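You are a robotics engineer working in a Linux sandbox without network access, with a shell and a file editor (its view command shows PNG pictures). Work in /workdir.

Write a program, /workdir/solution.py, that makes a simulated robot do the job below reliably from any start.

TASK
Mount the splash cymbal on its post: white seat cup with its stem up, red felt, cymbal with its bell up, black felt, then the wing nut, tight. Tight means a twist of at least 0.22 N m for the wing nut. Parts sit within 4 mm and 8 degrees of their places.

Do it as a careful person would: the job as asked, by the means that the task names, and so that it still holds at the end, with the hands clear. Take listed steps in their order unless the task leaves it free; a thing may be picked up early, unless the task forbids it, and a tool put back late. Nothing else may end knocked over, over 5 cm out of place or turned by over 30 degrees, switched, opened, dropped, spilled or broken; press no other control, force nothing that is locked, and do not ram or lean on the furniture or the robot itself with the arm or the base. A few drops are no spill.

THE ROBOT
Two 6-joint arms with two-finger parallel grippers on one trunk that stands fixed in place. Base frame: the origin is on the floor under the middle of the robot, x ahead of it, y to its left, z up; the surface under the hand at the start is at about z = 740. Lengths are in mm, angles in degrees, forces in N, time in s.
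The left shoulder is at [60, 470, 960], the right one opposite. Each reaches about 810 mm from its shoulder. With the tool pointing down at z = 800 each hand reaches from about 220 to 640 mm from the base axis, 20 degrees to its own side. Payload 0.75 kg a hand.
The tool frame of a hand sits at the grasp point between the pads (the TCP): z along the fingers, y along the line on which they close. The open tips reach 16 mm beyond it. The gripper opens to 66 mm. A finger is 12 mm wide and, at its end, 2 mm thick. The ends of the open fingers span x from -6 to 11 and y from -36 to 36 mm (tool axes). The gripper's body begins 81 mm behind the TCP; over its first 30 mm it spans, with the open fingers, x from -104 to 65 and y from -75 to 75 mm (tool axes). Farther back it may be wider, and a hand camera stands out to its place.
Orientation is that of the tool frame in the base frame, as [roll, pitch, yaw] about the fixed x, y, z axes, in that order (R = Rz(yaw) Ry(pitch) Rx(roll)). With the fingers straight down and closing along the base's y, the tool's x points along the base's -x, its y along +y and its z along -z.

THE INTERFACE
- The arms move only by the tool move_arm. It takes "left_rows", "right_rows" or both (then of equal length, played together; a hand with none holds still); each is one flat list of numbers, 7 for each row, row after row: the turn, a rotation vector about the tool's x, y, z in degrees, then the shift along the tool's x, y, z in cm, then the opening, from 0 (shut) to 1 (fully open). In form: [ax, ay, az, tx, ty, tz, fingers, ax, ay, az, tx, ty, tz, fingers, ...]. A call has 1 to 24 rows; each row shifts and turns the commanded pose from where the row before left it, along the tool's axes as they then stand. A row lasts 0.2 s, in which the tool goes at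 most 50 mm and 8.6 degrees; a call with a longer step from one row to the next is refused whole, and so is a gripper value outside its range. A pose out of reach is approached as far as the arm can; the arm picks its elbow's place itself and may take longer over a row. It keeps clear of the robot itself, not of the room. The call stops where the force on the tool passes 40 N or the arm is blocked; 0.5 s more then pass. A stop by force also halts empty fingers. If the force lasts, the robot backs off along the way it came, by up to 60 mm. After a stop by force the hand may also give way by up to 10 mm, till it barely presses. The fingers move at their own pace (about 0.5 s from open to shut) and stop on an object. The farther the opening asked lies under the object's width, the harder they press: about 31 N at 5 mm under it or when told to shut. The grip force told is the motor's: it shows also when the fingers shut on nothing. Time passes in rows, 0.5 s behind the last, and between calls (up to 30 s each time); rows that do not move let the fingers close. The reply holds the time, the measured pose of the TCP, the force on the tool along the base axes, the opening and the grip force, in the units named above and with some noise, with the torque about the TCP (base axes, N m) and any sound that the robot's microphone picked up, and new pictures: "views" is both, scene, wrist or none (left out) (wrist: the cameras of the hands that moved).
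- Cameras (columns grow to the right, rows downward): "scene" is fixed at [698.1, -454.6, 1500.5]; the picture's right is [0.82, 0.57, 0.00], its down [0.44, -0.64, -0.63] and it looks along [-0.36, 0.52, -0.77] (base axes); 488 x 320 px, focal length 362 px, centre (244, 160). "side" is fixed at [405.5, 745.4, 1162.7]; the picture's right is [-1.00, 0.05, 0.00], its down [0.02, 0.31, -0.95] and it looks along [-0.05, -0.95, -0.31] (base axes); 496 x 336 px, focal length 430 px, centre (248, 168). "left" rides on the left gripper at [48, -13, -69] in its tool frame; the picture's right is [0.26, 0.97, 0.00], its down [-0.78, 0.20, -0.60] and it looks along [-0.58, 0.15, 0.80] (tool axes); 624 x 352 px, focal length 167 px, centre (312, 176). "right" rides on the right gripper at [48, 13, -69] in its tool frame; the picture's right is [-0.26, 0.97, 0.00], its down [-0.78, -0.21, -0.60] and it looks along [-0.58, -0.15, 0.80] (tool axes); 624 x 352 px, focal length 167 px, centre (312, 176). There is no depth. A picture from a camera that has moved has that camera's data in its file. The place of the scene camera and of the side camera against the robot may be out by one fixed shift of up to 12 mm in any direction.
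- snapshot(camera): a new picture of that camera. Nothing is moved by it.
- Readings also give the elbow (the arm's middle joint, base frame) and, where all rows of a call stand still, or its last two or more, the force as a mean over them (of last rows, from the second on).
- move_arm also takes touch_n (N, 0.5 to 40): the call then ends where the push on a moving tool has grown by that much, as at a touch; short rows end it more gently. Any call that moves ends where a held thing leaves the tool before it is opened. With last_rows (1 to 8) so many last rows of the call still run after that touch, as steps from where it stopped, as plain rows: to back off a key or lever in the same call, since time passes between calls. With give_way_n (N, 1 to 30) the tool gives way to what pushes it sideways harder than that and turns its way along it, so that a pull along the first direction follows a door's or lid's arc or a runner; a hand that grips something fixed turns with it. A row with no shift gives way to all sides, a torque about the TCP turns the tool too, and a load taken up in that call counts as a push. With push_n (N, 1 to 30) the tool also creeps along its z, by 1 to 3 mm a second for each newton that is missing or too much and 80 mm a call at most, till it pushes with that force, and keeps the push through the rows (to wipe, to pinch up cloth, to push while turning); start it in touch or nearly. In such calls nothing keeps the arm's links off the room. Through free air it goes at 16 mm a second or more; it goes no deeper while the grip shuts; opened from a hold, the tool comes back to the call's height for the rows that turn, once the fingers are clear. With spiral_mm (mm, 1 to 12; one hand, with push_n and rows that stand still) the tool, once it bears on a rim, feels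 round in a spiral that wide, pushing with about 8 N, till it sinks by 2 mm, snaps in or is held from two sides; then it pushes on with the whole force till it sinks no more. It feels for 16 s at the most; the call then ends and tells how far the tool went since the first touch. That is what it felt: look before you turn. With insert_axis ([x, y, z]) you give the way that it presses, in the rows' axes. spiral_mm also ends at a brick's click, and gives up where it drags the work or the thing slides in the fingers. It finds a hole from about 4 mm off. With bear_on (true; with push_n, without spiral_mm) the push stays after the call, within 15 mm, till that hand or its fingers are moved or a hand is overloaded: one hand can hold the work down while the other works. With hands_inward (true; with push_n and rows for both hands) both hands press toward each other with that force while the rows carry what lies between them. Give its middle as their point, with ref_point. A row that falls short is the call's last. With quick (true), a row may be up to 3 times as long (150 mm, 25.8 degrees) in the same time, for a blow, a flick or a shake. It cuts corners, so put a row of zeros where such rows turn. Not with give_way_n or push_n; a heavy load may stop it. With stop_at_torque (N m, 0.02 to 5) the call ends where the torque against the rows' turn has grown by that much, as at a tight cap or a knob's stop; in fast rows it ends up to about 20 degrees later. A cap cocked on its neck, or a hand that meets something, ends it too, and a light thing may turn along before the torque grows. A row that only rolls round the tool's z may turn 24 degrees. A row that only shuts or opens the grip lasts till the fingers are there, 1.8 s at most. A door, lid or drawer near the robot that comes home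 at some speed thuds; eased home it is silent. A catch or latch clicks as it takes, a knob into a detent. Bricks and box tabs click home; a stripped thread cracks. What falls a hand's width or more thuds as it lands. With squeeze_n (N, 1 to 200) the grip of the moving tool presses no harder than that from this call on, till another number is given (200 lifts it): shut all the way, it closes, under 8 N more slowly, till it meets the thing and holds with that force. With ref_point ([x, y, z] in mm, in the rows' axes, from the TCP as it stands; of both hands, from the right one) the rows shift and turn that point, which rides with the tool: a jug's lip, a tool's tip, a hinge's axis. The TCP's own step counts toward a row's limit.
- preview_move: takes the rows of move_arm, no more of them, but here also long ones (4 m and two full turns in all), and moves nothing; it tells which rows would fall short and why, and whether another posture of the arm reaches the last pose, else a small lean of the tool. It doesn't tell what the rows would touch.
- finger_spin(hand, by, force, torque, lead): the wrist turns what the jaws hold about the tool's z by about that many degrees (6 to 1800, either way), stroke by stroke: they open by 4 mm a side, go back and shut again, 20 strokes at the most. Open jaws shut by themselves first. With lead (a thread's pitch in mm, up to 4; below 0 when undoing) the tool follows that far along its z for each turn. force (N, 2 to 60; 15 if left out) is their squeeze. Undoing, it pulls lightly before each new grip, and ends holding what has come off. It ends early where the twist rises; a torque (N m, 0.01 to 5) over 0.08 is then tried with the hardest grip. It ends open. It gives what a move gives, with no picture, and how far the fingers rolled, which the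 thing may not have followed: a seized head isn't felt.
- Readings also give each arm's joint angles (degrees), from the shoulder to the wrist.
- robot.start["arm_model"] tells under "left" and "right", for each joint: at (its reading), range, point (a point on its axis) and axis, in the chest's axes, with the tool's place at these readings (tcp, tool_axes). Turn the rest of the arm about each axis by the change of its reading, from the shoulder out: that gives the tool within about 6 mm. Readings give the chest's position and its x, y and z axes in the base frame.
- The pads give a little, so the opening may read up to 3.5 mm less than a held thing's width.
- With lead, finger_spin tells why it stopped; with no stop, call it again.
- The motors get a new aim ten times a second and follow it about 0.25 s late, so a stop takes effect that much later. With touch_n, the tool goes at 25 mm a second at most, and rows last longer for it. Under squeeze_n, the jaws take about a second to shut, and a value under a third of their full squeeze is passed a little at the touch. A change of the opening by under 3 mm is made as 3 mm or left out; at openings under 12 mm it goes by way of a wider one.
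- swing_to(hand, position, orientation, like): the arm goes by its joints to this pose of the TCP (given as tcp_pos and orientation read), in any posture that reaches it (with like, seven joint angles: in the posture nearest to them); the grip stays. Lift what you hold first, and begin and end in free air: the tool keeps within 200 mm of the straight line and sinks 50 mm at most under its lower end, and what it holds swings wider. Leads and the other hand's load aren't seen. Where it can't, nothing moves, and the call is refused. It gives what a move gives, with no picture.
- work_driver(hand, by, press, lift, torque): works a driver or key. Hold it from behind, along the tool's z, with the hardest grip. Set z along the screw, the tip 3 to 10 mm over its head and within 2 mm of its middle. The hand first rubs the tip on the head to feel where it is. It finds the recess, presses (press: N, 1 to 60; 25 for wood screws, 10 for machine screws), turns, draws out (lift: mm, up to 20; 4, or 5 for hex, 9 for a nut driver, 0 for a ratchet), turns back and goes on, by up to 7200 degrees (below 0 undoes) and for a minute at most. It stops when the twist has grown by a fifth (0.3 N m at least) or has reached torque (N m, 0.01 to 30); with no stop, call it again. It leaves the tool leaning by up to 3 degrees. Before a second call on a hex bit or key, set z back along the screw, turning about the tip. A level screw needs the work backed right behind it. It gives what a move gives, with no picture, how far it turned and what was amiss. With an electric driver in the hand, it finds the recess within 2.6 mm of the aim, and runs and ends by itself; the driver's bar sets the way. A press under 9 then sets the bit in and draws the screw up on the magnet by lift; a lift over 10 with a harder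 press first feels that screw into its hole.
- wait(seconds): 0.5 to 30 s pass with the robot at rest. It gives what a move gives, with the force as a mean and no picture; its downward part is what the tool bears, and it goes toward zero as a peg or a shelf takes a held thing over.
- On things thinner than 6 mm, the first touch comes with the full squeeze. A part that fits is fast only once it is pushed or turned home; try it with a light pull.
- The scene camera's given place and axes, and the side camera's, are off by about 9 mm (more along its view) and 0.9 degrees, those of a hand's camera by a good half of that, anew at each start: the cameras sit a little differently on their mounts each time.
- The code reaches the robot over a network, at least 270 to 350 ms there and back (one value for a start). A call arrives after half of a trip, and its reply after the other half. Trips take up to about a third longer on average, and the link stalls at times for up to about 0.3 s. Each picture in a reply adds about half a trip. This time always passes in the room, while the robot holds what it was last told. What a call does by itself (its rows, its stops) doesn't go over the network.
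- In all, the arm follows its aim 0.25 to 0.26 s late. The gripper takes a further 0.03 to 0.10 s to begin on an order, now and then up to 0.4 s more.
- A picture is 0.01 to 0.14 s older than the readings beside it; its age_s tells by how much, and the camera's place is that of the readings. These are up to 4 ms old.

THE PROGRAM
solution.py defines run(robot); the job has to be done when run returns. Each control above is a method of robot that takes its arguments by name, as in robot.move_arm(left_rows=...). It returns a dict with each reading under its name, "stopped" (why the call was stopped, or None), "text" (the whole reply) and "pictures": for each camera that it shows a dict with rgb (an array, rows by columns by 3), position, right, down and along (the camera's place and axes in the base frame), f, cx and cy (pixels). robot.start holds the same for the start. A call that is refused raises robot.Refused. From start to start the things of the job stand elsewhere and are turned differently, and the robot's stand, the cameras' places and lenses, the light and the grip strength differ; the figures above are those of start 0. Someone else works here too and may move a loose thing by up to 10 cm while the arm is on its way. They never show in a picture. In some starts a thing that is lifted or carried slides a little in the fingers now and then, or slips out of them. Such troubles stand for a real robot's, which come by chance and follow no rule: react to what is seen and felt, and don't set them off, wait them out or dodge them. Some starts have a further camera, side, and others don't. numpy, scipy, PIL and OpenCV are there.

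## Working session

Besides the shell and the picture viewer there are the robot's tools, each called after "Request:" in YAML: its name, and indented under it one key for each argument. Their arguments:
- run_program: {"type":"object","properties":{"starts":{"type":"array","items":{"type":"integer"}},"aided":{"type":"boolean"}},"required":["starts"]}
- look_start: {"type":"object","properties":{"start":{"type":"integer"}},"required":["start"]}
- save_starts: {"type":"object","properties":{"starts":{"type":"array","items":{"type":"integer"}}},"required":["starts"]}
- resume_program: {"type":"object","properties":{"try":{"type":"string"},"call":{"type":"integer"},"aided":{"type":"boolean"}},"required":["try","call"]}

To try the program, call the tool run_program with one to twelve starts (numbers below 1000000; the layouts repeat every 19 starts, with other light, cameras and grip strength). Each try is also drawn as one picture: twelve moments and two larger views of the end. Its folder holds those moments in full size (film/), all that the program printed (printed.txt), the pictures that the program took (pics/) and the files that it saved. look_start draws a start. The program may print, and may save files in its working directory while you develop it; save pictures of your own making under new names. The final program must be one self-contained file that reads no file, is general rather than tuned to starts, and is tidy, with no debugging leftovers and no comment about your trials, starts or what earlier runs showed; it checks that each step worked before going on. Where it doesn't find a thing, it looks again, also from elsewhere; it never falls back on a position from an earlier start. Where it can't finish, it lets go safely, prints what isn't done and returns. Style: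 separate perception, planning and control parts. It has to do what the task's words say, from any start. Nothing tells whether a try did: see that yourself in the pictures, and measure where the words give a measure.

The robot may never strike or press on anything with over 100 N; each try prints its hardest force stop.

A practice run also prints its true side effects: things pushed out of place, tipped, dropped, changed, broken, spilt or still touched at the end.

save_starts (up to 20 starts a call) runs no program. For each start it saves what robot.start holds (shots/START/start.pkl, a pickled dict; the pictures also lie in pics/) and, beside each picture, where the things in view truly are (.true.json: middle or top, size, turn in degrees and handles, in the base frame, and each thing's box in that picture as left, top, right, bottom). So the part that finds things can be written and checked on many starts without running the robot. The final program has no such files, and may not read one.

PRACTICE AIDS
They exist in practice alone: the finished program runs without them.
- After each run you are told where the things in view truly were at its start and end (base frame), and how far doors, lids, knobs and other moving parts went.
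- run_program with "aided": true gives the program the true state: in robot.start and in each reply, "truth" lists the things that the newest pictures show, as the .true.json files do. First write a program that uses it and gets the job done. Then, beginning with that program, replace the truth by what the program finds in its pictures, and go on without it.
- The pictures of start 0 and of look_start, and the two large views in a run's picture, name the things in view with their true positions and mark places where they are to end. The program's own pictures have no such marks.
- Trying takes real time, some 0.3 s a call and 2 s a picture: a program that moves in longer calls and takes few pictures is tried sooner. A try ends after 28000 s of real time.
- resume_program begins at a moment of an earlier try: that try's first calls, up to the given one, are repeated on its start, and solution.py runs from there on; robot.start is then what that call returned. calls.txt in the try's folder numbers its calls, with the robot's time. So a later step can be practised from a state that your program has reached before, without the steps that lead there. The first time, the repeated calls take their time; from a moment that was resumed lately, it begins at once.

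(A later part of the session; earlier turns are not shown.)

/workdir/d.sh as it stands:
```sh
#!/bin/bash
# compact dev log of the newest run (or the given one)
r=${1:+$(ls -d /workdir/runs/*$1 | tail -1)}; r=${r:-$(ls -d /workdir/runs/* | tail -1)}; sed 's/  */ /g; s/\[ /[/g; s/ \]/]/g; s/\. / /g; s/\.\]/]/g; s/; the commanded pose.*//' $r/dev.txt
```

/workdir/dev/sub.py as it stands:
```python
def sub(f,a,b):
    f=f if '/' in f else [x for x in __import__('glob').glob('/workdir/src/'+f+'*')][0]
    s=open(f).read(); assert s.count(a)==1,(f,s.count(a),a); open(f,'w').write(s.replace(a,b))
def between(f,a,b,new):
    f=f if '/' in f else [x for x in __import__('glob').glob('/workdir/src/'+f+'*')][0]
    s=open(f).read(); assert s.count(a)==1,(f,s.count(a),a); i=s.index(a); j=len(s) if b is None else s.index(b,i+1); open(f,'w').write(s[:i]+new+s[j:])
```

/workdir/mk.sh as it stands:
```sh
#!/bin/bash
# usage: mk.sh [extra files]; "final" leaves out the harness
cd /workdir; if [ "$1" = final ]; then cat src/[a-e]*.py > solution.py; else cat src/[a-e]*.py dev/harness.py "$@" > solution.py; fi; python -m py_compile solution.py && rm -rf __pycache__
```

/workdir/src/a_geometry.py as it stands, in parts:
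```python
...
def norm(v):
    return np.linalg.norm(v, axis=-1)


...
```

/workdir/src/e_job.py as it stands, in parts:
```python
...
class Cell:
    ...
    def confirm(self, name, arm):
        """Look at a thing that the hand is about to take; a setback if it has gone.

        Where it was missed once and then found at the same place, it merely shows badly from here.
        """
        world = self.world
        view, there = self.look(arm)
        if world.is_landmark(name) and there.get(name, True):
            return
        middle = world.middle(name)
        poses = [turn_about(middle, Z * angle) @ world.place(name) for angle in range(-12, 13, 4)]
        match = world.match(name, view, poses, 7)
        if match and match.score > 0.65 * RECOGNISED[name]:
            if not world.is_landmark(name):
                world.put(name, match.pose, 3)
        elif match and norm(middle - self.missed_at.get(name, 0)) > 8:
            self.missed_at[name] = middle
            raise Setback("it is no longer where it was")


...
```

```bash
cd /workdir; cat src/c_planning.py
```

```text
# ======================================================================================
# Planning: room for the hand, and the cost of its poses
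# ======================================================================================

# Points between the pads in the tool frame: at their ends, where they grip small parts, and deeper.
TIP, GRIP, DEEP = np.array([(3.2, 0, 16), (3.2, 0, 13), (3.2, 0, 9)])
HOPELESS = 80.0


def hand_points(opening):
    """Points on the fingers, and points on the gripper's body, camera and wrist."""
    depths, bulges = (0, 8, 16, 28, 40, 50, 60, 75), (2, 5.5, 9, 14, 21, 35, 42, 42)
    finger = [(x, y, 16 - depth) for depth, bulge in zip(depths, bulges)
              for x in (-1.7 - 0.36 * depth, 8 + 0.24 * depth) for y in (0, bulge)]
    rail = product((-27, -9, 9, 27), np.linspace(-76, 76, 9), (-74, -100))
    housing = product((-50, -78, -106), (-24, 0, 24), (-94, -136))
    camera = [(x, y, z) for x, z in ((44, -70), (55, -63), (66, -78), (52, -89)) for y in (-23, 0, 23)]
    wrist = [ring(40, z, 12) for z in (-125, -150, -175, -200, -235)]
    return np.vstack(both_fingers(finger, opening)), np.vstack([*rail, *housing, *camera, *wrist])


def penalty(margin, least, ample):
    """Nothing for an ample margin, 4 for the least that is good, and steeply more below that."""
    short = np.clip((ample - margin) / (ample - least), 0, 1.6)
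    return 4 * np.maximum(short ** 2, short ** 12)


class Room:
    """What a hand has to keep clear of: the height map, things (shape, pose) and the other arm."""

    def __init__(self, world, height_map, things, postures):
        self.world, self.height_map, self.things, self.postures = world, height_map, things, postures
        self.columns = []
        for shape, T in things:
            if upright(T):
                self.columns += [(T[:2, 3], max(radius, 8), T[2, 3] + top) for radius, top in shape.columns]
            else:
                corners, middle = apply(T, shape.corners), apply(T, shape.middle)[:2]
                self.columns.append((middle, norm(corners[:, :2] - middle).max(), corners[:, 2].max()))

    def furnished(self, things):
        return Room(self.world, self.height_map, self.things + things, self.postures)

    def clearance(self, side, points):
        distance = self.height_map.clearance(points)
        x, y, z = np.moveaxis(points, -1, 0)
        for (cx, cy), radius, top in self.columns:
            beside, over = np.hypot(x - cx, y - cy) - radius, z - top
            distance = np.minimum(distance, np.maximum(beside, over))
        other = SIDES[side == "left"]
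        tool, joints, _ = self.world.kinematics[other].chain(self.postures[other])
        balls = [(apply(tool, [-15, 0, -110]), 135), (tool[:3, 3], 70),
                 *((centre, 75) for centre in np.linspace(joints[4], joints[2], 4))]
        for centre, radius in balls:
            distance = np.minimum(distance, norm(points - centre) - radius)
        return distance

    def crowding(self, side, poses, opening):
        """The cost of the hand's nearness to things at the poses; only the fingers may reach the table."""
        fingers, body = hand_points(opening)
        points = np.vstack([fingers, body]) @ np.swapaxes(poses[..., :3, :3], -1, -2) + poses[..., None, :3, 3]
        clearance = self.clearance(side, points)
        return (penalty(clearance[..., :len(fingers)].min(-1), 4, 16)
                + penalty(clearance[..., len(fingers):].min(-1), 7, 30)
                + penalty(points[..., :len(fingers), 2].min(-1) - TABLE, -2.5, 0)
                + penalty(points[..., len(fingers):, 2].min(-1) - TABLE, 7, 16))

    def strain(self, side, paths):
        """The cost to the arm of paths (..., poses, 4, 4), for either bend of its wrist."""
        arm, poses = self.world.kinematics[side], self.world.nominal(side, paths)
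        q = arm.postures(poses) - self.world.joint_offsets(side)
        cost = (penalty(arm.slack(poses), 9, 36) + penalty(arm.leeway(q), 1.5, 12)
                + penalty(arm.leeway(q, slice(3, 6)), 9, 25) + penalty(abs(q[..., 4]), 10, 30))
        return cost.max(-1) + 10 * HOPELESS * (abs(np.diff(q, axis=-2)) > 100).any((-1, -2))

    def cost(self, side, paths, opening):
        cost = self.strain(side, paths).min(0)
        possible = cost < HOPELESS
        cost[possible] += self.crowding(side, paths[possible], opening).max(-1)
        return np.where(possible, cost, 100 * HOPELESS)

    def posture(self, side, path):
        """The joint angles at the first pose from which the whole path is easiest."""
        near = self.world.kinematics[side].postures(path[0])[np.argmin(self.strain(side, np.array(path)))]
        return self.world.reading_for(side, path[0], near)

    def raised(self, side, T, height):
        """T lifted by the height and, higher up, drawn toward the shoulder to stay in reach."""
        inward = unit((self.world.kinematics[side].shoulder - T[:3, 3]) * [1, 1, 0])
        return shift(Z * height + inward * 0.25 * max(height - 60, 0)) @ T

    def route(self, side, start, goal, opening):
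        """Joint angles to pass through from start to goal: the lowest way that has room to spare."""
        arm, points = self.world.kinematics[side], np.vstack([*hand_points(opening), ring(30, 30, 8)])

        def margin(q):
            at = apply(self.world.true_pose(side, arm.forward(q), q), points)
            return min(self.clearance(side, at).min(), at[:, 2].min() - TABLE - 25)

        def lifted(q, height):
            T = self.raised(side, arm.forward(q), height)
            inward = unit((arm.shoulder - T[:3, 3]) * [1, 1, 0]) * 0.5 * height
            return np.clip(arm.inverse(shift(inward) @ T, q), *(arm.range + [3, -3]).T)

        enough, ways = min(30, margin(start), margin(goal)) - 3, []
        for height in (0, 50, 110, 180, 260):
            stops = [lifted(start, height), lifted(goal, height), goal] if height else [goal]
            legs = [np.linspace(a, b, 3 + int(abs(b - a).max() / 8)) for a, b in zip([start, *stops], stops)]
            ways.append((min(map(margin, np.vstack(legs))), stops))
            if ways[-1][0] >= enough:
                break
        return max(ways, key=lambda way: way[0])[1]

    def viewpoint(self, sides, mounts, target, distance, slopes, used=()):
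        """The arm and the pose from which its camera has the target in free view, unlike the used poses."""
        options = []
        for side, slope, heading in product(sides, slopes, range(0, 360, 15)):
            R = hand_axes(heading, slope - 12)
            sight = hand_axes(heading, slope)[:, 2]
            T = hand_at(target - distance * sight, R, mounts[side][:3, 3])
            hidden = self.clearance(side, target - np.outer(np.linspace(0.4, 1, 12) * distance, sight)).min() < 0
            again = sum(norm(T[:3, 3] - before[:3, 3]) < 110 for before in used)
            options.append((self.cost(side, T[None, None], FULL_OPENING)[0] + 6 * hidden + 8 * again, side, T))
        return min(options, key=lambda option: option[0])[1:]


# ======================================================================================
# Planning: how to take a part and where to put it
# ======================================================================================

@dataclass
class Grasp:
    """The hand's pose in the part's frame, the opening to approach with, and the part's width there."""
    side: str
    hand: np.ndarray
    opening: float
    width: float
    cost: float = 0.0


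@dataclass
class Move:
    """A part goes from start to goal (its poses) in one grasp; cost includes the moves to follow."""
    cost: float
    grasp: Grasp
    start: np.ndarray
    goal: np.ndarray
    mounts: bool


SPINS = np.array([turn(Z * angle) for angle in range(0, 360, 10)])
RIGHTING = 80.0
EXTRA_MOVE = 5.0


def top_grasps(name):
    """Grasps of a standing part: the nut by its boss, the others by their rim, the cup also by its stem."""
    holds = {CUP: [(1.2, 60, 37, 0), (19, 36, 11, 4)], NUT: [(3, 45, 20, 0)]}.get(name, [(2.5, 58, 33, 0)])
    grasps = []
    for side, tilt, hold in product(SIDES, (-34, -26, -16, 0, 8, 15, 22, 28, 34, 39, 44, 49, 54, 59), holds):
        lowest, opening, width, cost = hold
        height = lowest + 3 * np.cos(np.radians(tilt)) + 4.85 * abs(np.sin(np.radians(tilt)))
        hand = hand_at(Z * height, hand_axes(0, tilt), GRIP)
        grasps.append(Grasp(side, hand, opening, width, cost + (tilt / 40) ** 2))
    return grasps


def side_grasps(name):
    """Grasps of a lying part: square across it, which can stand it up, and others that only carry it."""
    into_part = inv(SHAPES[name].resting(TIPPED[name]))[:3, :3]
    across = (Z * 20.5, GRIP - 2 * Z, 64, 45.5) if name == NUT else (Z * 5, DEEP, 60, 36)
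    by_ends = (Z * 7 + into_part[:, 2] * 2, GRIP, 32, 13)
    square, others = [], []
    for side, tilt, roll in product(SIDES, (-36, -18, 0, 18, 26, 34, 38, 42, 46), (0, 180)):
        def grasp(heading, point, on_tool, opening, width, cost):
            return Grasp(side, hand_at(point, into_part @ hand_axes(heading, tilt, roll), on_tool), opening, width, cost)

        square.append(grasp(90, *across, 0.5))
        others += [grasp(90 + skew, *across, 6.0) for skew in (-10, 10)]
        others += [grasp(skew, *by_ends, 4.0 + abs(skew) / 4) for skew in (-15, 0, 15) if name != CUP and abs(tilt) < 40]
    return square, others


def grasp_costs(room, grasps, places):
    """The cost of each grasp (first axis) at each of the part's poses."""
    return np.array([room.cost(grasp.side, (places @ grasp.hand)[..., None, :, :], grasp.opening) + grasp.cost / 2
                     for grasp in grasps])


def free_spots(room, count=8):
    """The roomiest places on the table, well apart, for a part to be put down."""
    places = np.array([(x, y, TABLE + 6) for x in range(310, 500, 15) for y in range(-270, 330, 15)], float)
    roominess = np.minimum(*(room.clearance(side, places) for side in SIDES))
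    worth = np.minimum(roominess, 110) - abs(places[:, 1]) / 8 - abs(places[:, 0] - 380) / 8 - 200 * (roominess < 50)
    spots = []
    while len(spots) < count and (not spots or worth.max() > -100):
        spots.append(places[np.argmax(worth)])
        worth[norm(places - spots[-1]) < 65] = -np.inf
    return np.array([[shift([x, y, TABLE])] for x, y, _ in spots])


def best_move(grasps, taking, starts, putting, goals, mounts=False):
    """The cheapest move, given each grasp's costs at each of the starts and at each of the goals."""
    costs = taking.min(1)[:, None] + putting.reshape(len(grasps), -1) + EXTRA_MOVE * (not mounts)
    g, goal = np.unravel_index(np.argmin(costs), costs.shape)
    return Move(costs.min(), grasps[g], starts[np.argmin(taking[g])], goals.reshape(-1, 4, 4)[goal], mounts)


def plan_part(name, place, seat, now, at_last, at_post, reserved):
    """The first move of the cheapest way from the part's place onto the post.

    The part may first be put down elsewhere or stood up, in the room as it is now; at_last is the
    room in which it is taken for mounting, and at_post that room without the post's stack. Till then
    it has to keep out of the reserved spaces (shape, pose).
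    """
    shape, tops, moves, spare = SHAPES[name], top_grasps(name), [], at_last.furnished(reserved)
    stride = len(SPINS) // 2 if name == NUT else 1
    on_post = grasp_costs(at_post, tops, seat @ SPINS)
    if upright(place):
        starts = place @ SPINS[::stride]
        overhang = penalty(spare.clearance(SIDES[0], place[:3, 3] + 20 * Z) - shape.radius, 2, 10)
        moves.append(best_move(tops, grasp_costs(at_last, tops, starts) + overhang, starts, on_post, seat @ SPINS, True))
        if moves[0].cost < EXTRA_MOVE + 2:
            return moves[0]
    standing = free_spots(spare) @ SPINS
    onward = (grasp_costs(at_last, tops, standing) + on_post.min(1)[:, None, None]).min(0)
    onward = np.min([np.roll(onward, k, 1) for k in range(0, len(SPINS), stride)], axis=0)
    if upright(place):
        putting = grasp_costs(now, tops, standing) + onward
        moves.append(best_move(tops, grasp_costs(now, tops, starts), starts, putting, standing))
    else:
        (square, others), starts = side_grasps(name), place[None]
        leaning, lying = (standing @ shape.resting(TIPPED[name] - angle) for angle in (RIGHTING, 0))
        righting = grasp_costs(now, square, leaning) + onward
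        moves.append(best_move(square, grasp_costs(now, square, starts), starts, righting, leaning))
        if moves[0].cost > 2 * EXTRA_MOVE + 2:
            grasps = sorted(square + others, key=lambda grasp: grasp_costs(now, [grasp], starts).min())[:16]
            onward = (grasp_costs(now, square, lying) + righting.min((1, 2), keepdims=True)).min(0) + EXTRA_MOVE
            putting = grasp_costs(now, grasps, lying) + onward
            moves.append(best_move(grasps, grasp_costs(now, grasps, starts), starts, putting, lying))
    return min(moves, key=lambda move: move.cost)


def level_hand(room, side, planned, held, seat):
    """The hand's axes near the planned ones that best level a part (held), as far as the arm can at the seat."""
    axis = planned @ held[:3, 2]
    angles = np.linspace(0, min(angle_between(axis, Z), 12), 5)
    options = [rot(unit(np.cross(axis, Z)) * angle) @ planned for angle in angles]
    costs = room.strain(side, np.array([[hand_at(seat[:3, 3], R, held[:3, 3])] for R in options])).min(0)
    return options[np.argmin(costs - 1.5 * angles)]


# ======================================================================================
# Planning: the cymbal, and the strokes on the nut
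# ======================================================================================

@dataclass
class RimGrip:
    """The cymbal is pinched at its rim by a nearly level hand, one finger over it and one under."""
    side: str
    roll: float
    taking: float
    placing: float
    cost: float = 0.0

    OPENING, RELEASE = 32.0, 48.0
    # The tips' distance from the hole at the pinch, and once the cymbal hangs from them.
    DEPTH, DROOPING = 45.0, 46.3
    PITCH, CARRY = 21.0, 178.0

    def hand(self, centre, heading, radius, height, pitch=0.0):
        """The hand with its tips at this distance from the centre and this height over the table."""
        tips = np.r_[centre[:2], TABLE + height] - radius * direction(heading)
        return hand_at(tips, hand_axes(heading, 90 - pitch, self.roll), TIP)

    def held(self):
        """The cymbal's usual pose in the tool frame: it droops by the slope of its cone."""
        level = hand_axes(0, 90, self.roll)
        return pose(level.T @ rot(Y * 10.5), TIP + level.T @ [self.DEPTH - 1.5, 0, -16.5])

    def approach(self, place):
        """Poses from high beside the cymbal to the pinch."""
        rim = place[2, 3] - TABLE
        return [self.hand(place[:3, 3], self.taking, radius, rim + height, self.PITCH)
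                for radius, height in ((105, 115), (100, 28), (88, 4), (self.DEPTH, 3.5))]

    def way_back(self, place):
        """The pose that holds the cymbal just off its rest, and the way out from there."""
        return [self.hand(place[:3, 3], self.taking, radius, 68, 8) for radius in (self.DROOPING, 95)]

    def carry(self, place, post):
        ends = (self.hand(place[:3, 3], self.taking, self.DROOPING, self.CARRY),
                self.hand(post, self.placing, self.DROOPING, self.CARRY))
        return list(between(*ends, np.linspace(0, 1, 5)))

    def release(self, post):
        """Poses from the cymbal's seat outward and up."""
        return [self.hand(post, self.placing, radius, height)
                for radius, height in ((self.DEPTH, 90), (70, 90), (92, 90), (100, self.CARRY))]

    def whole_way(self, place, post):
        return self.approach(place) + self.carry(place, post) + self.release(post)

    def corridors(self, place, post):
        """The spaces (shape, pose) in which the hand comes close to the table."""
        middles = [place[:3, 3] - radius * direction(self.taking) for radius in (110, 160, 210)]
        middles += [post - radius * direction(self.placing) for radius in (155, 195)]
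        return [(Shape(None, [cylinder(45, 0, 40)]), shift([x, y, TABLE])) for x, y, _ in middles]


def plan_cymbal(place, post, room, stack, rest):
    """The best grip; room lacks the cymbal, the post's stack and the rest (lists of things)."""
    at_rest, at_post, on_the_way = room.furnished(stack), room.furnished(rest), room.furnished(stack + rest)
    options, headings = [], range(-180, 180, 5)
    for side, roll in product(SIDES, (-90, 90)):
        grips = [RimGrip(side, roll, heading, heading) for heading in headings]
        taking = at_rest.cost(side, np.array([grip.approach(place) for grip in grips]), RimGrip.OPENING)
        placing = at_post.cost(side, np.array([grip.release(post) for grip in grips]), RimGrip.RELEASE)
        for i, j in product(np.argsort(taking)[:6], np.argsort(placing)[:6]):
            grip = RimGrip(side, roll, headings[i], headings[j])
            grip.cost = (taking[i] + placing[j] + room.strain(side, np.array(grip.whole_way(place, post))).min()
                         + on_the_way.crowding(side, np.array(grip.carry(place, post)), 2).max()
                         + abs(wrap(grip.taking - grip.placing)) / 90)
            options.append(grip)
    return min(options, key=lambda grip: grip.cost)


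@dataclass
class Fork:
    """The fingers stand on either side of the nut's boss and push its wings round as the hand rolls."""
    side: str
    heading: float
    tilt: float

    # The roll by which the fingers are past the wings when they touch them, and that at a stroke's end.
    CONTACT, LAST_ROLL = 42.0, 155.0

    @property
    def opening(self):
        return 23.5 + 11 * np.sin(np.radians(self.tilt))

    def hand(self, nut, roll, lift=0.0):
        """The hand that rolls about the top of the boss of the nut (its pose), with its tips just clear of the felt."""
        depth = (9 + self.tilt / 9 - self.opening / 2 * np.sin(np.radians(self.tilt))) / np.cos(np.radians(self.tilt))
        return hand_at(nut[:3, 3] + Z * (14 + lift), hand_axes(self.heading, self.tilt, roll), Z * (TIP[2] - depth))

    def roll(self, T):
        """The roll at which the hand's x axis lies along that of the pose T."""
        return heading_of(T[:3, 0] @ hand_axes(self.heading, self.tilt))

    def first_roll(self, nut):
        """The roll at which the fingers can close in just behind the wings."""
        return self.LAST_ROLL - 210 + wrap(self.roll(nut) + 10 - self.LAST_ROLL + 210, 180)

    def sweep(self, nut):
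        return [self.hand(nut, 0, 45)] + [self.hand(nut, roll) for roll in (0, -75, -145, -75, 0, 75, self.LAST_ROLL)]


def plan_forks(nut, room):
    """The most upright fork for each arm that reaches the nut, the better one first."""
    options = []
    for side in SIDES:
        heading = heading_of(nut[:3, 3] - room.world.kinematics[side].shoulder)
        forks = [Fork(side, heading, tilt) for tilt in range(0, 42)]
        costs = room.cost(side, np.array([fork.sweep(nut) for fork in forks]), FULL_OPENING) + np.arange(42) / 2
        options.append((costs.min(), forks[np.argmin(costs)]))
    options.sort(key=lambda option: option[0])
    return [fork for cost, fork in options if cost < options[0][0] + 10]
```

```bash
cd /workdir; export OMP_NUM_THREADS=1; cat > /tmp/e1.py <<'E'
import sys; sys.path.insert(0,'dev')
from sub import *
sub('e','        elif match and norm(middle - self.missed_at','        elif (match or name in there) and norm(middle - self.missed_at')
E
python /tmp/e1.py; ./mk.sh; python -c "import solution"; cat s.sh; cat src/d_control.py
```

```text
#!/bin/bash
# short account of runs with the given number
for r in /workdir/runs/$1*; do b=$(basename $r); echo "== $b $(grep END $r/dev.txt) strokes $(grep -c ' stroke' $r/dev.txt) stops $(grep -c '  ! move_arm stop' $r/dev.txt) seeks $(grep -c '  seek' $r/dev.txt)"; /workdir/d.sh $b | grep -E "PRINT|REFUSED|limit|blocked|Error" | cut -c1-130; /workdir/d.sh $b | grep " stroke" | tail -${2:-1} | cut -c1-200; done


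# ======================================================================================
# Control
# ======================================================================================

class Setback(Exception):
    """A step went wrong in a way that is worth another attempt."""


class Deadlock(Exception):
    """The job cannot be finished."""


class Arm:
    """Moves one arm. Goals are true poses of the fingers; the joints' sag and friction are allowed for."""

    def __init__(self, robot, side, world):
        self.robot, self.side, self.world = robot, side, world
        self.kinematics = world.kinematics[side]
        self._note(robot.start)
        picture = Picture(robot.start["pictures"][side])
        self.camera_as_read = inv(self.read) @ picture.pose
        self.mount = inv(find_fingers(picture, self.read, self.opening)[0]) @ picture.pose
        self.trim, self.lead, self.target = np.zeros(6), np.zeros(6), self.q
        self.aim = self.q - self._sag(self.q)
        self.fingers = 1.0

    def _note(self, reply):
        value = lambda key: np.array(reply[f"{self.side}_{key}"], float)
        self.read = pose(Rotation.from_euler("xyz", value("orientation"), degrees=True).as_matrix(), value("tcp_pos"))
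        self.q = self.kinematics.inverse(self.read, value("joint angles")[Kinematics.JOINTS])
        self.opening = float(value("opening"))
        self.twist = -value("ft_torque") @ self.read[:3, 2]
        self.stopped = reply.get("stopped")

    @property
    def pose(self):
        return self.world.true_pose(self.side, self.read, self.q)

    def _send(self, rows, **options):
        """Play rows of turn and shift; False if the robot stopped them and now holds the hand where it is."""
        for first in range(0, len(rows), 24):
            flat = [float(x) for row in rows[first:first + 24] for x in (*row, self.fingers)]
            self._note(self.robot.move_arm(**{f"{self.side}_rows": flat}, views="none", **options))
            if self.stopped:
                self.aim = self.q - self._sag(self.q)
                return False
        return True

    def _play(self, aims):
        """Command these joint angles one after another."""
        rows, last = [], self.kinematics.forward(self.aim)
        for aim in aims:
            T = self.kinematics.forward(aim)
            turn, move = rotvec(last[:3, :3].T @ T[:3, :3]), apply(inv(last), T[:3, 3])
            count = int(max(norm(move) / 48, norm(turn) / 8.4)) + 1
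            rows += [np.r_[turn / count, rot(-turn * i / count) @ move / count / 10] for i in range(count)]
            last = T
        self.aim = aims[-1]
        return self._send(rows)

    def _track(self, path):
        """Bring the joints through these angles, with their aims ahead of them by their friction."""
        lead, aims = np.clip((self.aim + self._sag(self.q) - self.q) / self._friction(self.q), -1, 1), []
        for before, q in zip([self.q, *path], path):
            lead = np.clip(lead + (q - before) / 0.06, -1, 1)
            aims.append(np.clip(q - self._sag(q) + lead * self._friction(q), *self.kinematics.range.T))
        self.lead, self.target = lead, path[-1]
        return self._play(aims)

    def _command(self, aim):
        aim = np.clip(aim, *self.kinematics.range.T)
        T = self.kinematics.forward(aim)
        self._note(self.robot.swing_to(
            hand=self.side, position=T[:3, 3].tolist(), like=np.insert(aim, 2, 0).tolist(),
            orientation=Rotation.from_matrix(T[:3, :3]).as_euler("xyz", degrees=True).tolist()))
        self.aim = self.q - self._sag(self.q) if self.stopped else aim

    def _sag(self, q):
        shoulder, elbow = self.kinematics.gravity(q)[:2]
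        return self.trim + [0, 0.15 + 0.17 * shoulder, 0.1 * elbow, 0, 0, 0]

    def _friction(self, q):
        """By how much friction makes the joints trail their aims."""
        return np.array([0.17, 0.6 + 0.075 * abs(self.kinematics.gravity(q)[0]), 0.45, 0.2, 0.25, 0.22])

    def relax(self):
        """Stay here and press on nothing."""
        with suppress(self.robot.Refused):
            self._command(self.q - self._sag(self.q))

    def swing(self, q):
        """Go through free air to the joint angles q, straight in the joints; a refused swing is halved."""
        travel, self.trim = q - self.q, np.zeros(6)
        try:
            self._command(q - self._sag(q) + self._friction(q) * np.tanh(travel / 0.1))
        except self.robot.Refused:
            if abs(travel).max() < 8:
                self._track([q])
            else:
                self.swing(q - travel / 2)
                self.swing(q)
        if self.stopped:
            raise Setback(self.stopped)

    def line(self, goal, pace=12.0, free=True):
        """Go straight to the goal, by about pace mm a row; False if stopped, which in free air is a setback."""
        step, path = gap(self.pose, goal), [self.q]
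        count = int(max(norm(step[3:]), 3 * norm(step[:3])) / pace) + 1
        for T in between(self.pose, goal, np.arange(1, count + 1) / count):
            path.append(self.world.reading_for(self.side, T, path[-1]))
        if not self._track(path[1:]) and free:
            raise Setback(self.stopped)
        return not self.stopped

    def settle(self, goal, tolerance=(1.6, 1.6, 4)):
        """After a line through free air, come to the goal anew, allowing for what the joints were off."""
        for _ in range(2):
            if not self.stopped and norm(gap(self.pose, goal)[3:] / tolerance) > 1:
                self.trim = np.clip(self.trim + self.q - self.target, -0.7, 0.7)
                q = self.world.reading_for(self.side, goal, self.q)
                self._track([q - back * self.lead for back in (0.3, 0.3, 0.3, 0.15, 0, 0)])

    def roll(self, angle, pace=20.0, **options):
        """Turn the hand about its fingers, by pace degrees a row; False if stopped."""
        count = int(np.ceil(abs(angle) / pace))
        self.aim = self.aim + self.kinematics.signs * [0, 0, 0, 0, 0, angle]
        return self._send([np.r_[Z * angle / count, 0, 0, 0] for _ in range(count)], **options)

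    def twist_up(self, twist, angle):
        """Roll on in small steps, by the angle at most; True as soon as the hand at rest bears the twist."""
        return any(self.roll(2) and self.twist > twist for _ in range(angle // 2))

    def seek(self, push, width):
        """Press down and feel round for a hole."""
        self._send([np.zeros(6)] * 4, push_n=push, spiral_mm=width, insert_axis=(-self.pose[2, :3]).tolist())
        self.relax()

    def grip(self, opening, **options):
        self.fingers = float(np.clip(opening / FULL_OPENING, 0, 1))
        self._send([np.zeros(6)], **options)

    def photograph(self):
        """A view from the hand; the readings are brought up to date with it."""
        data = self.robot.snapshot(camera=self.side)["pictures"][self.side]
        self.read = camera_pose(data) @ inv(self.camera_as_read)
        self.q = self.kinematics.inverse(self.read, self.q)
        return self.world.aim(View(data, self.side, self.read, self.q, self.opening, self.mount))
```

Request:
run_program:
  starts: [65,76,77,78,79,80,81,82]
  aided: true

```text
start 65: the program ran to its end; ended at 1024 s after 465 calls; force stops 0; side effects: none; picture: runs/058_start65/film.png
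truly, at the start (base frame, mm): seat cup middle [599.0, 33.0, 756.0], turned -119.0 degrees; red cymbal felt middle [504.0, -110.0, 746.0], turned 108.0 degrees; splash cymbal middle [430.0, 313.0, 794.0], turned -126.0 degrees; black cymbal felt middle [537.0, 188.0, 746.0], turned -50.0 degrees; wing nut middle [396.0, 138.0, 750.0], turned 88.0 degrees; cymbal rest middle [430.0, 313.0, 775.0], turned -126.0 degrees; brass base plate middle [450.0, -315.0, 761.0], turned -90.0 degrees; plate rest middle [450.0, -315.0, 747.0], turned -90.0 degrees; pickup cover middle [555.0, -315.0, 748.0], turned -93.0 degrees; pickup leaflet middle [724.0, -230.0, 873.0], turned -90.0 degrees
truly, at the end (base frame, mm): seat cup middle [510.0, 100.0, 826.0], turned -105.0 degrees; red cymbal felt middle [510.0, 101.0, 824.0], turned 132.0 degrees; splash cymbal middle [510.0, 101.0, 822.0], turned -137.0 degrees; black cymbal felt middle [509.0, 101.0, 838.0], turned -157.0 degrees; wing nut middle [510.0, 100.0, 856.0], turned -80.0 degrees; white spacer middle [430.0, -455.0, 747.0], turned -90.0 degrees; cymbal rest middle [428.0, 314.0, 775.0], turned -127.0 degrees; brass base plate middle [450.0, -315.0, 761.0], turned -90.0 degrees; plate rest middle [450.0, -315.0, 747.0], turned -90.0 degrees; pickup cover middle [555.0, -315.0, 748.0], turned -93.0 degrees

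start 76: the program ran to its end; ended at 980 s after 441 calls; force stops 0; side effects: none; picture: runs/058_start76/film.png
truly, at the start (base frame, mm): seat cup middle [368.0, -63.0, 756.0], turned -102.0 degrees; red cymbal felt middle [554.0, -228.0, 746.0], turned -51.0 degrees; splash cymbal middle [466.0, 162.0, 794.0], turned -100.0 degrees; black cymbal felt middle [462.0, -162.0, 746.0], turned 18.0 degrees; wing nut middle [621.0, -116.0, 750.0], turned -157.0 degrees; cymbal rest middle [466.0, 162.0, 775.0], turned -100.0 degrees; brass base plate middle [450.0, -465.0, 761.0], turned -90.0 degrees; pickup cover middle [555.0, -465.0, 748.0], turned -93.0 degrees; amplifier leaflet middle [696.0, 170.0, 873.0], turned 90.0 degrees; pickup leaflet middle [724.0, -380.0, 873.0], turned -90.0 degrees
truly, at the end (base frame, mm): seat cup middle [510.0, -50.0, 826.0], turned -40.0 degrees; red cymbal felt middle [509.0, -50.0, 824.0], turned -22.0 degrees; splash cymbal middle [509.0, -51.0, 822.0], turned -100.0 degrees; black cymbal felt middle [510.0, -50.0, 838.0], turned 35.0 degrees; wing nut middle [510.0, -50.0, 856.0], turned 1.0 degrees; brass base plate middle [450.0, -465.0, 761.0], turned -90.0 degrees; white spacer middle [430.0, -605.0, 747.0], turned -90.0 degrees; pickup cover middle [555.0, -465.0, 748.0], turned -93.0 degrees

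start 77: the program ran to its end; ended at 950 s after 419 calls; force stops 0; side effects: none; picture: runs/058_start77/film.png
truly, at the start (base frame, mm): seat cup middle [379.0, 36.0, 756.0], turned 58.0 degrees; red cymbal felt middle [463.0, 203.0, 746.0], turned -75.0 degrees; splash cymbal middle [469.0, 321.0, 794.0], turned -111.0 degrees; black cymbal felt middle [352.0, -152.0, 746.0], turned -17.0 degrees; wing nut middle [506.0, -117.0, 750.0], turned -67.0 degrees; cymbal rest middle [469.0, 321.0, 775.0], turned -111.0 degrees; brass base plate middle [450.0, -315.0, 761.0], turned -90.0 degrees
truly, at the end (base frame, mm): seat cup middle [510.0, 100.0, 826.0], turned 31.0 degrees; red cymbal felt middle [510.0, 100.0, 824.0], turned 168.0 degrees; splash cymbal middle [510.0, 101.0, 822.0], turned -113.0 degrees; black cymbal felt middle [511.0, 100.0, 838.0], turned 93.0 degrees; wing nut middle [510.0, 100.0, 856.0], turned 130.0 degrees; white spacer middle [430.0, -455.0, 747.0], turned -90.0 degrees; cymbal rest middle [468.0, 322.0, 775.0], turned -112.0 degrees; brass base plate middle [450.0, -315.0, 761.0], turned -90.0 degrees; pickup cover middle [555.0, -315.0, 748.0], turned -93.0 degrees

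start 78: the program ran to its end; ended at 980 s after 438 calls; force stops 0; side effects: none; picture: runs/058_start78/film.png
truly, at the start (base frame, mm): seat cup middle [382.0, -41.0, 756.0], turned 104.0 degrees; red cymbal felt middle [390.0, -314.0, 746.0], turned 42.0 degrees; splash cymbal middle [383.0, 144.0, 794.0], turned -109.0 degrees; black cymbal felt middle [423.0, -121.0, 746.0], turned 49.0 degrees; wing nut middle [608.0, -98.0, 750.0], turned -62.0 degrees; cymbal rest middle [383.0, 144.0, 775.0], turned -109.0 degrees; amplifier leaflet middle [696.0, 170.0, 873.0], turned 90.0 degrees; brass base plate middle [450.0, -465.0, 761.0], turned -90.0 degrees
truly, at the end (base frame, mm): seat cup middle [510.0, -50.0, 826.0], turned 99.0 degrees; red cymbal felt middle [510.0, -51.0, 824.0], turned 160.0 degrees; splash cymbal middle [510.0, -51.0, 822.0], turned -108.0 degrees; black cymbal felt middle [511.0, -51.0, 838.0], turned 36.0 degrees; wing nut middle [510.0, -50.0, 857.0], turned -3.0 degrees; brass base plate middle [450.0, -465.0, 761.0], turned -90.0 degrees; white spacer middle [430.0, -605.0, 747.0], turned -90.0 degrees; pickup cover middle [555.0, -465.0, 748.0], turned -93.0 degrees
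seat cup: it is no longer where it was; trying again

start 79: the program ran to its end; ended at 950 s after 426 calls; force stops 0; side effects: none; picture: runs/058_start79/film.png
truly, at the start (base frame, mm): seat cup middle [486.0, -194.0, 756.0], turned 142.0 degrees; red cymbal felt middle [512.0, -323.0, 746.0], turned -65.0 degrees; splash cymbal middle [398.0, 133.0, 794.0], turned -108.0 degrees; black cymbal felt middle [581.0, -127.0, 746.0], turned 35.0 degrees; wing nut middle [364.0, -281.0, 750.0], turned 54.0 degrees; cymbal rest middle [398.0, 133.0, 775.0], turned -108.0 degrees; brass base plate middle [450.0, -465.0, 761.0], turned -90.0 degrees; pickup cover middle [555.0, -465.0, 748.0], turned -93.0 degrees; white spacer middle [430.0, -605.0, 747.0], turned -90.0 degrees; pickup leaflet middle [724.0, -380.0, 873.0], turned -90.0 degrees
truly, at the end (base frame, mm): seat cup middle [511.0, -50.0, 826.0], turned 173.0 degrees; red cymbal felt middle [511.0, -50.0, 824.0], turned 46.0 degrees; splash cymbal middle [511.0, -51.0, 822.0], turned -115.0 degrees; black cymbal felt middle [512.0, -50.0, 838.0], turned 37.0 degrees; wing nut middle [510.0, -50.0, 856.0], turned -118.0 degrees; brass base plate middle [450.0, -465.0, 761.0], turned -90.0 degrees; white spacer middle [430.0, -605.0, 747.0], turned -90.0 degrees; pickup cover middle [555.0, -465.0, 748.0], turned -93.0 degrees

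start 80: the program ran to its end; ended at 830 s after 420 calls; force stops 0; side effects: none; picture: runs/058_start80/film.png
truly, at the start (base frame, mm): seat cup middle [487.0, 168.0, 756.0], turned 114.0 degrees; red cymbal felt middle [587.0, -141.0, 746.0], turned 157.0 degrees; splash cymbal middle [450.0, 50.0, 794.0], turned -75.0 degrees; black cymbal felt middle [392.0, -307.0, 746.0], turned -177.0 degrees; wing nut middle [417.0, -55.0, 750.0], turned 54.0 degrees; cymbal rest middle [450.0, 50.0, 775.0], turned -75.0 degrees; brass base plate middle [450.0, -465.0, 761.0], turned -90.0 degrees; pickup cover middle [555.0, -465.0, 748.0], turned -93.0 degrees; pickup leaflet middle [724.0, -380.0, 873.0], turned -90.0 degrees
truly, at the end (base frame, mm): seat cup middle [510.0, -50.0, 826.0], turned 162.0 degrees; red cymbal felt middle [510.0, -51.0, 824.0], turned 138.0 degrees; splash cymbal middle [509.0, -51.0, 822.0], turned -73.0 degrees; black cymbal felt middle [510.0, -50.0, 838.0], turned -44.0 degrees; wing nut middle [628.0, 428.0, 753.0], turned 54.0 degrees; brass base plate middle [450.0, -465.0, 761.0], turned -90.0 degrees; white spacer middle [430.0, -605.0, 747.0], turned -90.0 degrees; pickup cover middle [555.0, -465.0, 748.0], turned -93.0 degrees
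wing nut: it is no longer where it was; trying again
wing nut: stopped (left hand): the held thing left the tool; the commanded pose is now the measured one; trying again
Stopped: the wing nut was not found. Not done: wing nut not mounted, wing nut not tight.

start 81: the program ran to its end; ended at 972 s after 406 calls; force stops 0; side effects: none; picture: runs/058_start81/film.png
truly, at the start (base frame, mm): seat cup middle [457.0, 167.0, 756.0], turned -30.0 degrees; red cymbal felt middle [537.0, -55.0, 746.0], turned -101.0 degrees; splash cymbal middle [501.0, 327.0, 794.0], turned -87.0 degrees; black cymbal felt middle [447.0, 44.0, 746.0], turned 51.0 degrees; wing nut middle [560.0, 163.0, 750.0], turned -52.0 degrees; brass base plate middle [500.0, -315.0, 761.0], turned -90.0 degrees; cymbal rest middle [501.0, 327.0, 775.0], turned -87.0 degrees
truly, at the end (base frame, mm): seat cup middle [560.0, 100.0, 826.0], turned -72.0 degrees; red cymbal felt middle [559.0, 99.0, 824.0], turned -41.0 degrees; splash cymbal middle [560.0, 99.0, 822.0], turned -88.0 degrees; black cymbal felt middle [560.0, 100.0, 837.0], turned -2.0 degrees; wing nut middle [560.0, 100.0, 856.0], turned -56.0 degrees; white spacer middle [480.0, -455.0, 747.0], turned -90.0 degrees; cymbal rest middle [500.0, 328.0, 775.0], turned -87.0 degrees; brass base plate middle [500.0, -315.0, 761.0], turned -90.0 degrees

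start 82: the program ran to its end; ended at 1119 s after 508 calls; force stops 0; side effects: none; picture: runs/058_start82/film.png
truly, at the start (base frame, mm): seat cup middle [503.0, -126.0, 756.0], turned -46.0 degrees; red cymbal felt middle [537.0, -195.0, 746.0], turned -68.0 degrees; splash cymbal middle [390.0, 102.0, 794.0], turned -90.0 degrees; black cymbal felt middle [392.0, -21.0, 746.0], turned 134.0 degrees; wing nut middle [384.0, -120.0, 750.0], turned -50.0 degrees; cymbal rest middle [390.0, 102.0, 775.0], turned -90.0 degrees; amplifier leaflet middle [696.0, 170.0, 873.0], turned 90.0 degrees
truly, at the end (base frame, mm): seat cup middle [511.0, -50.0, 826.0], turned -98.0 degrees; red cymbal felt middle [511.0, -49.0, 824.0], turned -16.0 degrees; splash cymbal middle [511.0, -50.0, 822.0], turned -109.0 degrees; black cymbal felt middle [511.0, -50.0, 838.0], turned -8.0 degrees; wing nut middle [510.0, -50.0, 857.0], turned -18.0 degrees; brass base plate middle [450.0, -465.0, 761.0], turned -90.0 degrees; plate rest middle [450.0, -465.0, 747.0], turned -90.0 degrees; white spacer middle [430.0, -605.0, 747.0], turned -90.0 degrees; pickup cover middle [555.0, -465.0, 748.0], turned -93.0 degrees
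wing nut: it lies where no hand can take it; trying again
wing nut: it lies where no hand can take it; trying again
wing nut: it lies where no hand can take it; trying again
wing nut: it lies where no hand can take it; trying again
wing nut: it lies where no hand can take it; trying again
wing nut: it lies where no hand can take it; trying again
wing nut: it lies where no hand can take it; trying again
wing nut: it lies where no hand can take it; trying again
wing nut: it lies where no hand can take it; trying again
wing nut: it lies where no hand can take it; trying again
```

```bash
cd /workdir; export OMP_NUM_THREADS=1; ./d.sh 058_start80 | sed -n 1,75p | cut -c1-190
```

```text
#26 find post [495.5 -39.3 742.3] y-0 t0 
#26 find cymbal [456.4 43.5 793.8] y0 t0 true [450 50 794] y-75 t0 z44
#26 find red felt [577.2 -126.5 746] y0 t0 true [587 -141 746] y157 t0 z0
#26 find black felt [391.3 -310.3 746] y-0 t0 true [392 -307 746] y-177 t0 z0
#26 find seat cup [495.8 164.1 756] y0 t0 true [487 168 756] y114 t0 z0
#26 look l [359 303 1051] corr [-1.1 2.3 1.1] YRC
#26 look l [396 131 1050] corr [-3.4 -1.1 -1.4] PYRC
#26 look l [397 93 1043] corr [0.5 0.9 0.8] YC
#26 look l [466 142 1046] corr [0 1.5 -0.3] PYRBC
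#26 look l [395 93 1041] corr [0.1 0.1 0.1] PYBC
#26 look l [332 -15 1042] corr [-0.7 1.1 -0] PYRBC
#26 look r [360 -306 1048] corr [0.2 -7.3 -1.9] PRB
#26 look r [400 -133 1048] corr [-2 3.2 0.4] PYRBC
#26 look r [399 -92 1040] corr [0 1.4 0.8] PYRB
#26 look r [468 -144 1044] corr [-0.5 -0.2 -0.2] PYRC
#26 look r [400 -93 1039] corr [0.2 0.1 -0.7] PYRC
#26 look r [334 19 1040] corr [-0 0.2 0.8] PYRBC
#26 find wing nut [414.8 -57.5 750.5] y54 t90 true [417 -55 750] y54 t90 z0
#30 look l [427 -33 848] corr [0.2 -1.3 -0.4] PYB
#30 match wing nut [0.31, 0.52] [414.5 -57.4 750.5] y54 t90 true [417 -55 750] y54 t90 z0
#30 PLAN cymbal right -90 60 60 3
#30 PLAN cymbal right -90 60 60 3
#30 STEP wing nut make_ready
#30 PLAN wing nut right 22 w13 t18 h54 at [404.4 -50] -> (array([300.4, 98]), 'lie') t18 h50
#34 look r [395 -71 917] corr [0 -0.6 -0.1] PYR
#34 match wing nut [0.25] [413.8 -57.9 750.5] y54 t90 true [417 -55 750] y54 t90 z0
#36 look r [409 -53 816] corr [0.9 0.2 -0.6] PYR
#36 match wing nut [0.62] [413.8 -58 750.5] y55 t90 true [417 -55 750] y54 t90 z0
#38 look r [409 -55 782] corr [-0.1 0.3 0.4] PYR
#38 match wing nut [0.51] [413.6 -58.2 750.5] y54 t90 true [417 -55 750] y54 t90 z0
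#38 settle [0.4 0.4 1.5] [0.4 0.4 1.5]
#39 move r contact [407.5 -55.6 766.3] miss [0.2 -0.2 0 -1.1 0.1 0.4] F [1.2 1.4 1.5]
#40 grip 13.9
#42 grip 13.9
#43 look r [408 -54 807] corr [-0.2 0 -0.2] PR
#43 hand wing nut 0.66 d [1 -1.7 2 -3.8 -0.3 -0.1] [415.1 -53.6 793] y52 t90 true [417 -52 794] y53 t90 z43 op 13.9
#47 move r contact [304.5 89.4 766.4] miss [-0.2 -0.1 -0.3 1.6 -0.9 0.9] F [-2.6 -5.5 1.7]
#53 look l [300 102 854] corr [0.2 -0 0.5] YC
#53 match wing nut [0.27, 0.52] [310.7 89.6 750.5] y51 t90 true [313 92 750] y52 t90 z0
#53 PLAN wing nut left 12 w45.5 t0 h-167 at [301 97.4] -> (array([365.7, 168.3]), 'lie') t0 h100
#56 look l [307 101 912] corr [-0.1 0.4 -0.3] PYR
#56 match wing nut [0.55] [310.2 90.5 750.5] y53 t90 true [313 92 750] y52 t90 z0
#58 look l [321 83 813] corr [0.1 0.4 0.2] PYR
#58 match wing nut [0.03] [311 88.9 750.5] y41 t90 true [317 149 751] y56 t90 z-1
#58 PRINT wing nut: it is no longer where it was; trying again
#64 look l [299 103 851] corr [-0.3 -0.2 0.3] YC
#64 match wing nut [0.07, 0.0] [301.7 107.2 752.5] y78 t0 true [317 148 750] y56 t90 z0
#67 look l [260 101 924] corr [0.5 -0.2 -0.2] YBC
#67 find wing nut [313.6 147.2 750.5] y56 t90 true [317 148 750] y56 t90 z0
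#70 look l [302 161 850] corr [-0.4 0.1 -0] C
#70 match wing nut [0.24, 0.52] [313.6 147 750.5] y55 t90 true [317 148 750] y56 t90 z0
#70 PLAN wing nut left 11 w45.5 t18 h145 at [303.4 154.2] -> (array([370 , 182.2]), 'up') t62 h-90
#73 look l [312 156 911] corr [-0.1 0.3 0.5] PYRC
#73 match wing nut [0.56] [313.7 148 750.5] y56 t90 true [317 148 750] y56 t90 z0
#75 look l [327 138 811] corr [0.1 -0.3 -0.5] YC
#75 match wing nut [0.54] [313.7 147.2 750.5] y56 t90 true [317 148 750] y56 t90 z0
#77 look l [326 139 776] corr [-0.1 0.1 0.1] C
#77 match wing nut [0.54] [314 146.9 750.5] y56 t90 true [317 148 750] y56 t90 z0
#78 move l contact [327.2 137.5 761.5] miss [-0.4 -0.1 -0 1.3 -1.3 1.5] F [-3.2 2.4 2.4]
#79 grip 46.0
#81 grip 46.0
#82 look l [328 136 802] corr [0.1 0 -0.1] Y
#82 hand wing nut 0.60 d [-2.8 1.1 1.5 2.9 0.6 0.6] [312.7 146.9 790.8] y53 t91 true [315 148 792] y53 t90 z41 op 46.0
#83 route 3
#84 REFUSED swing_to it found no way there; nothing moved
#85 REFUSED swing_to it found no way there; nothing moved
#85 REFUSED swing_to it found no way there; nothing moved
#87 ! swing_to stopped (left hand): the held thing left the tool
#87 PRINT wing nut: stopped (left hand): the held thing left the tool
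#88 grip 0.0
#91 route 3
#96 look l [483 230 853] corr [0.6 -0.1 -0.1] C
#96 match wing nut [0.02, 0.05] [484.4 211.3 750.5] y-95 t90 true [628 428 753] y54 t0 z0
#99 look l [446 238 923] corr [-0.8 0.1 0.2] PYRC
#99 find wing nut False true [628 428 753] y54 t0 z0
```

```bash
cd /workdir; export OMP_NUM_THREADS=1; ./d.sh 058_start82 | grep -E "STEP|PLAN|PRINT" | cut -c1-170 | head -50
```

```text
#30 PLAN cymbal right 90 65 60 4
#30 PLAN cymbal right -90 70 60 3
#30 STEP wing nut make_ready
#30 PLAN wing nut right 1163 w45.5 t38 h37 at [396.2 -113.6] -> (array([488.9, 88.1]), 'up') t42 h60
#30 PRINT wing nut: it lies where no hand can take it; trying again
#36 PLAN wing nut right 1163 w45.5 t38 h40 at [395.2 -112.3] -> (array([488.9, 88.1]), 'up') t42 h60
#36 PRINT wing nut: it lies where no hand can take it; trying again
#42 PLAN wing nut right 1164 w45.5 t38 h40 at [395.5 -112.4] -> (array([488.9, 88.1]), 'up') t42 h60
#42 PRINT wing nut: it lies where no hand can take it; trying again
#48 PLAN wing nut right 1164 w45.5 t38 h38 at [396 -113.3] -> (array([489.3, 88]), 'up') t42 h70
#48 PRINT wing nut: it lies where no hand can take it; trying again
#54 PLAN wing nut right 1164 w45.5 t38 h38 at [396.2 -113.5] -> (array([489.3, 88]), 'up') t42 h70
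#54 PRINT wing nut: it lies where no hand can take it; trying again
#60 PLAN wing nut right 1165 w45.5 t38 h37 at [396.2 -113.8] -> (array([489.3, 88]), 'up') t42 h70
#60 PRINT wing nut: it lies where no hand can take it; trying again
#66 PLAN wing nut right 1165 w45.5 t38 h38 at [396 -113] -> (array([489.3, 88]), 'up') t42 h70
#66 PRINT wing nut: it lies where no hand can take it; trying again
#72 PLAN wing nut right 1166 w45.5 t38 h40 at [395.3 -112.5] -> (array([489.3, 88]), 'up') t42 h70
#72 PRINT wing nut: it lies where no hand can take it; trying again
#78 PLAN wing nut right 1166 w45.5 t38 h41 at [395.4 -111.9] -> (array([489.3, 88]), 'up') t42 h70
#78 PRINT wing nut: it lies where no hand can take it; trying again
#84 PLAN wing nut right 1167 w45.5 t38 h40 at [395.6 -112.3] -> (array([489.3, 88]), 'up') t42 h70
#84 PRINT wing nut: it lies where no hand can take it; trying again
#84 STEP black felt make_ready
#84 PLAN black felt left 7 w33 t8 h-70 at [393.9 -20.9] -> (array([385., 255]), 'up') t8 h-130
#105 PLAN black felt left 1 w33 t39 h-0 at [382.7 255.9] -> post t39 h-60
#105 STEP seat cup mount
#105 PLAN seat cup right 0 w37 t16 h70 at [507.1 -127.6] -> post t16 h20
#138 STEP red felt mount
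#138 PLAN red felt right 0 w33 t16 h-40 at [541.5 -197.8] -> post t16 h20
#165 STEP cymbal mount_cymbal
#169 PLAN cymbal right -90 70 60 3
#169 PLAN cymbal right -90 70 60 3
#202 STEP black felt mount
#202 PLAN black felt left 1 w33 t39 h0 at [382.1 255.9] -> post t39 h-60
#232 STEP wing nut fasten
#240 PLAN wing nut right 6 w45.5 t46 h38 at [396.2 -114] -> (array([387.2, -225]), 'up') t34 h180
#270 PLAN wing nut right 0 w20 t16 h85 at [388.6 -225.6] -> post t16 h20
#302 STEP turn 
#302 PLAN forks [('right', 16, 43), ('left', 33, -49)]
```

```bash
cd /workdir; export OMP_NUM_THREADS=1; ./d.sh 058_start80 | sed -n 76,135p | cut -c1-150 | grep -E "look|find|match" | head -50; sed -n 83,92p runs/058_start80/calls.txt | cut -c1-420
```

```text
#102 look l [510 334 897] corr [0.6 0.6 -0.4] PYC
#102 find wing nut False true [628 428 753] y54 t0 z0
#105 look l [372 168 873] corr [-0 -0.7 -0] YC
#105 find wing nut False true [628 428 753] y54 t0 z0
#108 look l [350 13 925] corr [-0.2 0.3 0.1] PYB
#108 find wing nut False true [628 428 753] y54 t0 z0
#111 look l [501 67 911] corr [0.4 0.1 0.1] PYB
#111 find wing nut [386.4 -289.5 750.5] y102 t90 true [628 428 753] y54 t0 z0
#117 look r [377 -300 851] corr [0 -0.3 -0.2] PB
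#117 match wing nut [0.23, 0.31] [387.3 -303.3 750.5] y-6 t90 true [628 428 753] y54 t0 z0
#117 find wing nut False true [628 428 753] y54 t0 z0
#123 look l [447 -23 875] corr [-0.1 0.2 -0.2] PRB
#123 find wing nut False true [628 428 753] y54 t0 z0
#127 look r [501 -158 926] corr [-0.3 0.2 0.2] PR
#127 find wing nut False true [628 428 753] y54 t0 z0
#131 look l [265 129 874] corr [0.1 0.4 0.6] PYRC
#131 find wing nut [460.6 155.2 750.5] y-169 t90 true [628 428 753] y54 t0 z0
#134 look l [451 167 851] corr [0.1 -0.5 -0.3] PYC
#134 match wing nut [0.14, 0.26] [476.2 160.8 750.5] y147 t90 true [628 428 753] y54 t0 z0
#134 find wing nut False true [628 428 753] y54 t0 z0
#137 look l [473 120 913] corr [0.1 0.1 0.1] C
#137 find wing nut False true [628 428 753] y54 t0 z0
#141 look r [349 -311 924] corr [-0.4 -0.7 -0.8] PYB
#141 find wing nut False true [628 428 753] y54 t0 z0
#144 look r [500 -310 926] corr [0.4 0 0.3] PR
#144 find wing nut False true [628 428 753] y54 t0 z0
#150 look l [349 313 924] corr [-0.5 0.3 0.3] YC
#150 find wing nut False true [628 428 753] y54 t0 z0
#155 look l [565 380 913] corr [0.4 -0.1 -0.4] PYC
#155 find wing nut False true [628 428 753] y54 t0 z0
#159 look r [380 -109 895] corr [-0.3 -0.2 -0.2] PYR
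#159 find wing nut False true [628 428 753] y54 t0 z0
#162 look r [484 -48 914] corr [0.2 0.6 -0.2] PYRC
#162 find wing nut False true [628 428 753] y54 t0 z0
#166 look l [272 -104 876] corr [-0.1 -0.5 0.1] PYRBc
#166 find wing nut False true [628 428 753] y54 t0 z0
#170 look r [500 -160 926] corr [-0.1 -0.3 0.2] PR
#170 find wing nut False true [628 428 753] y54 t0 z0
#174 look l [354 176 923] corr [-0.2 0.5 0.2] YC
#174 find wing nut False true [628 428 753] y54 t0 z0
#177 look l [474 121 914] corr [0.5 -0.3 -0.1] C
#177 find wing nut False true [628 428 753] y54 t0 z0
#181 look r [311 -404 875] corr [0.3 -0 0.7] PRB
#181 find wing nut False true [628 428 753] y54 t0 z0
#184 look r [427 -241 875] corr [0.2 -0.6 -0.2] RB
#184 find wing nut False true [628 428 753] y54 t0 z0
#190 look l [275 245 874] corr [-0.2 0.4 -0] YC
#190 find wing nut [461 164.6 750.5] y-178 t90 true [628 428 753] y54 t0 z0
#193 look l [451 177 851] corr [0.1 -0.4 0] PYC
#193 match wing nut [0.06, 0.27] [476.5 173.4 750.5] y11 t90 true [628 428 753] y54 t0 z0
83 157.9 s move_arm
84 159.4 s swing_to
85 162.7 s swing_to
86 165.0 s swing_to
87 166.7 s swing_to
88 168.0 s move_arm
89 169.5 s move_arm
90 170.7 s move_arm
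91 171.8 s move_arm
92 174.0 s swing_to
```

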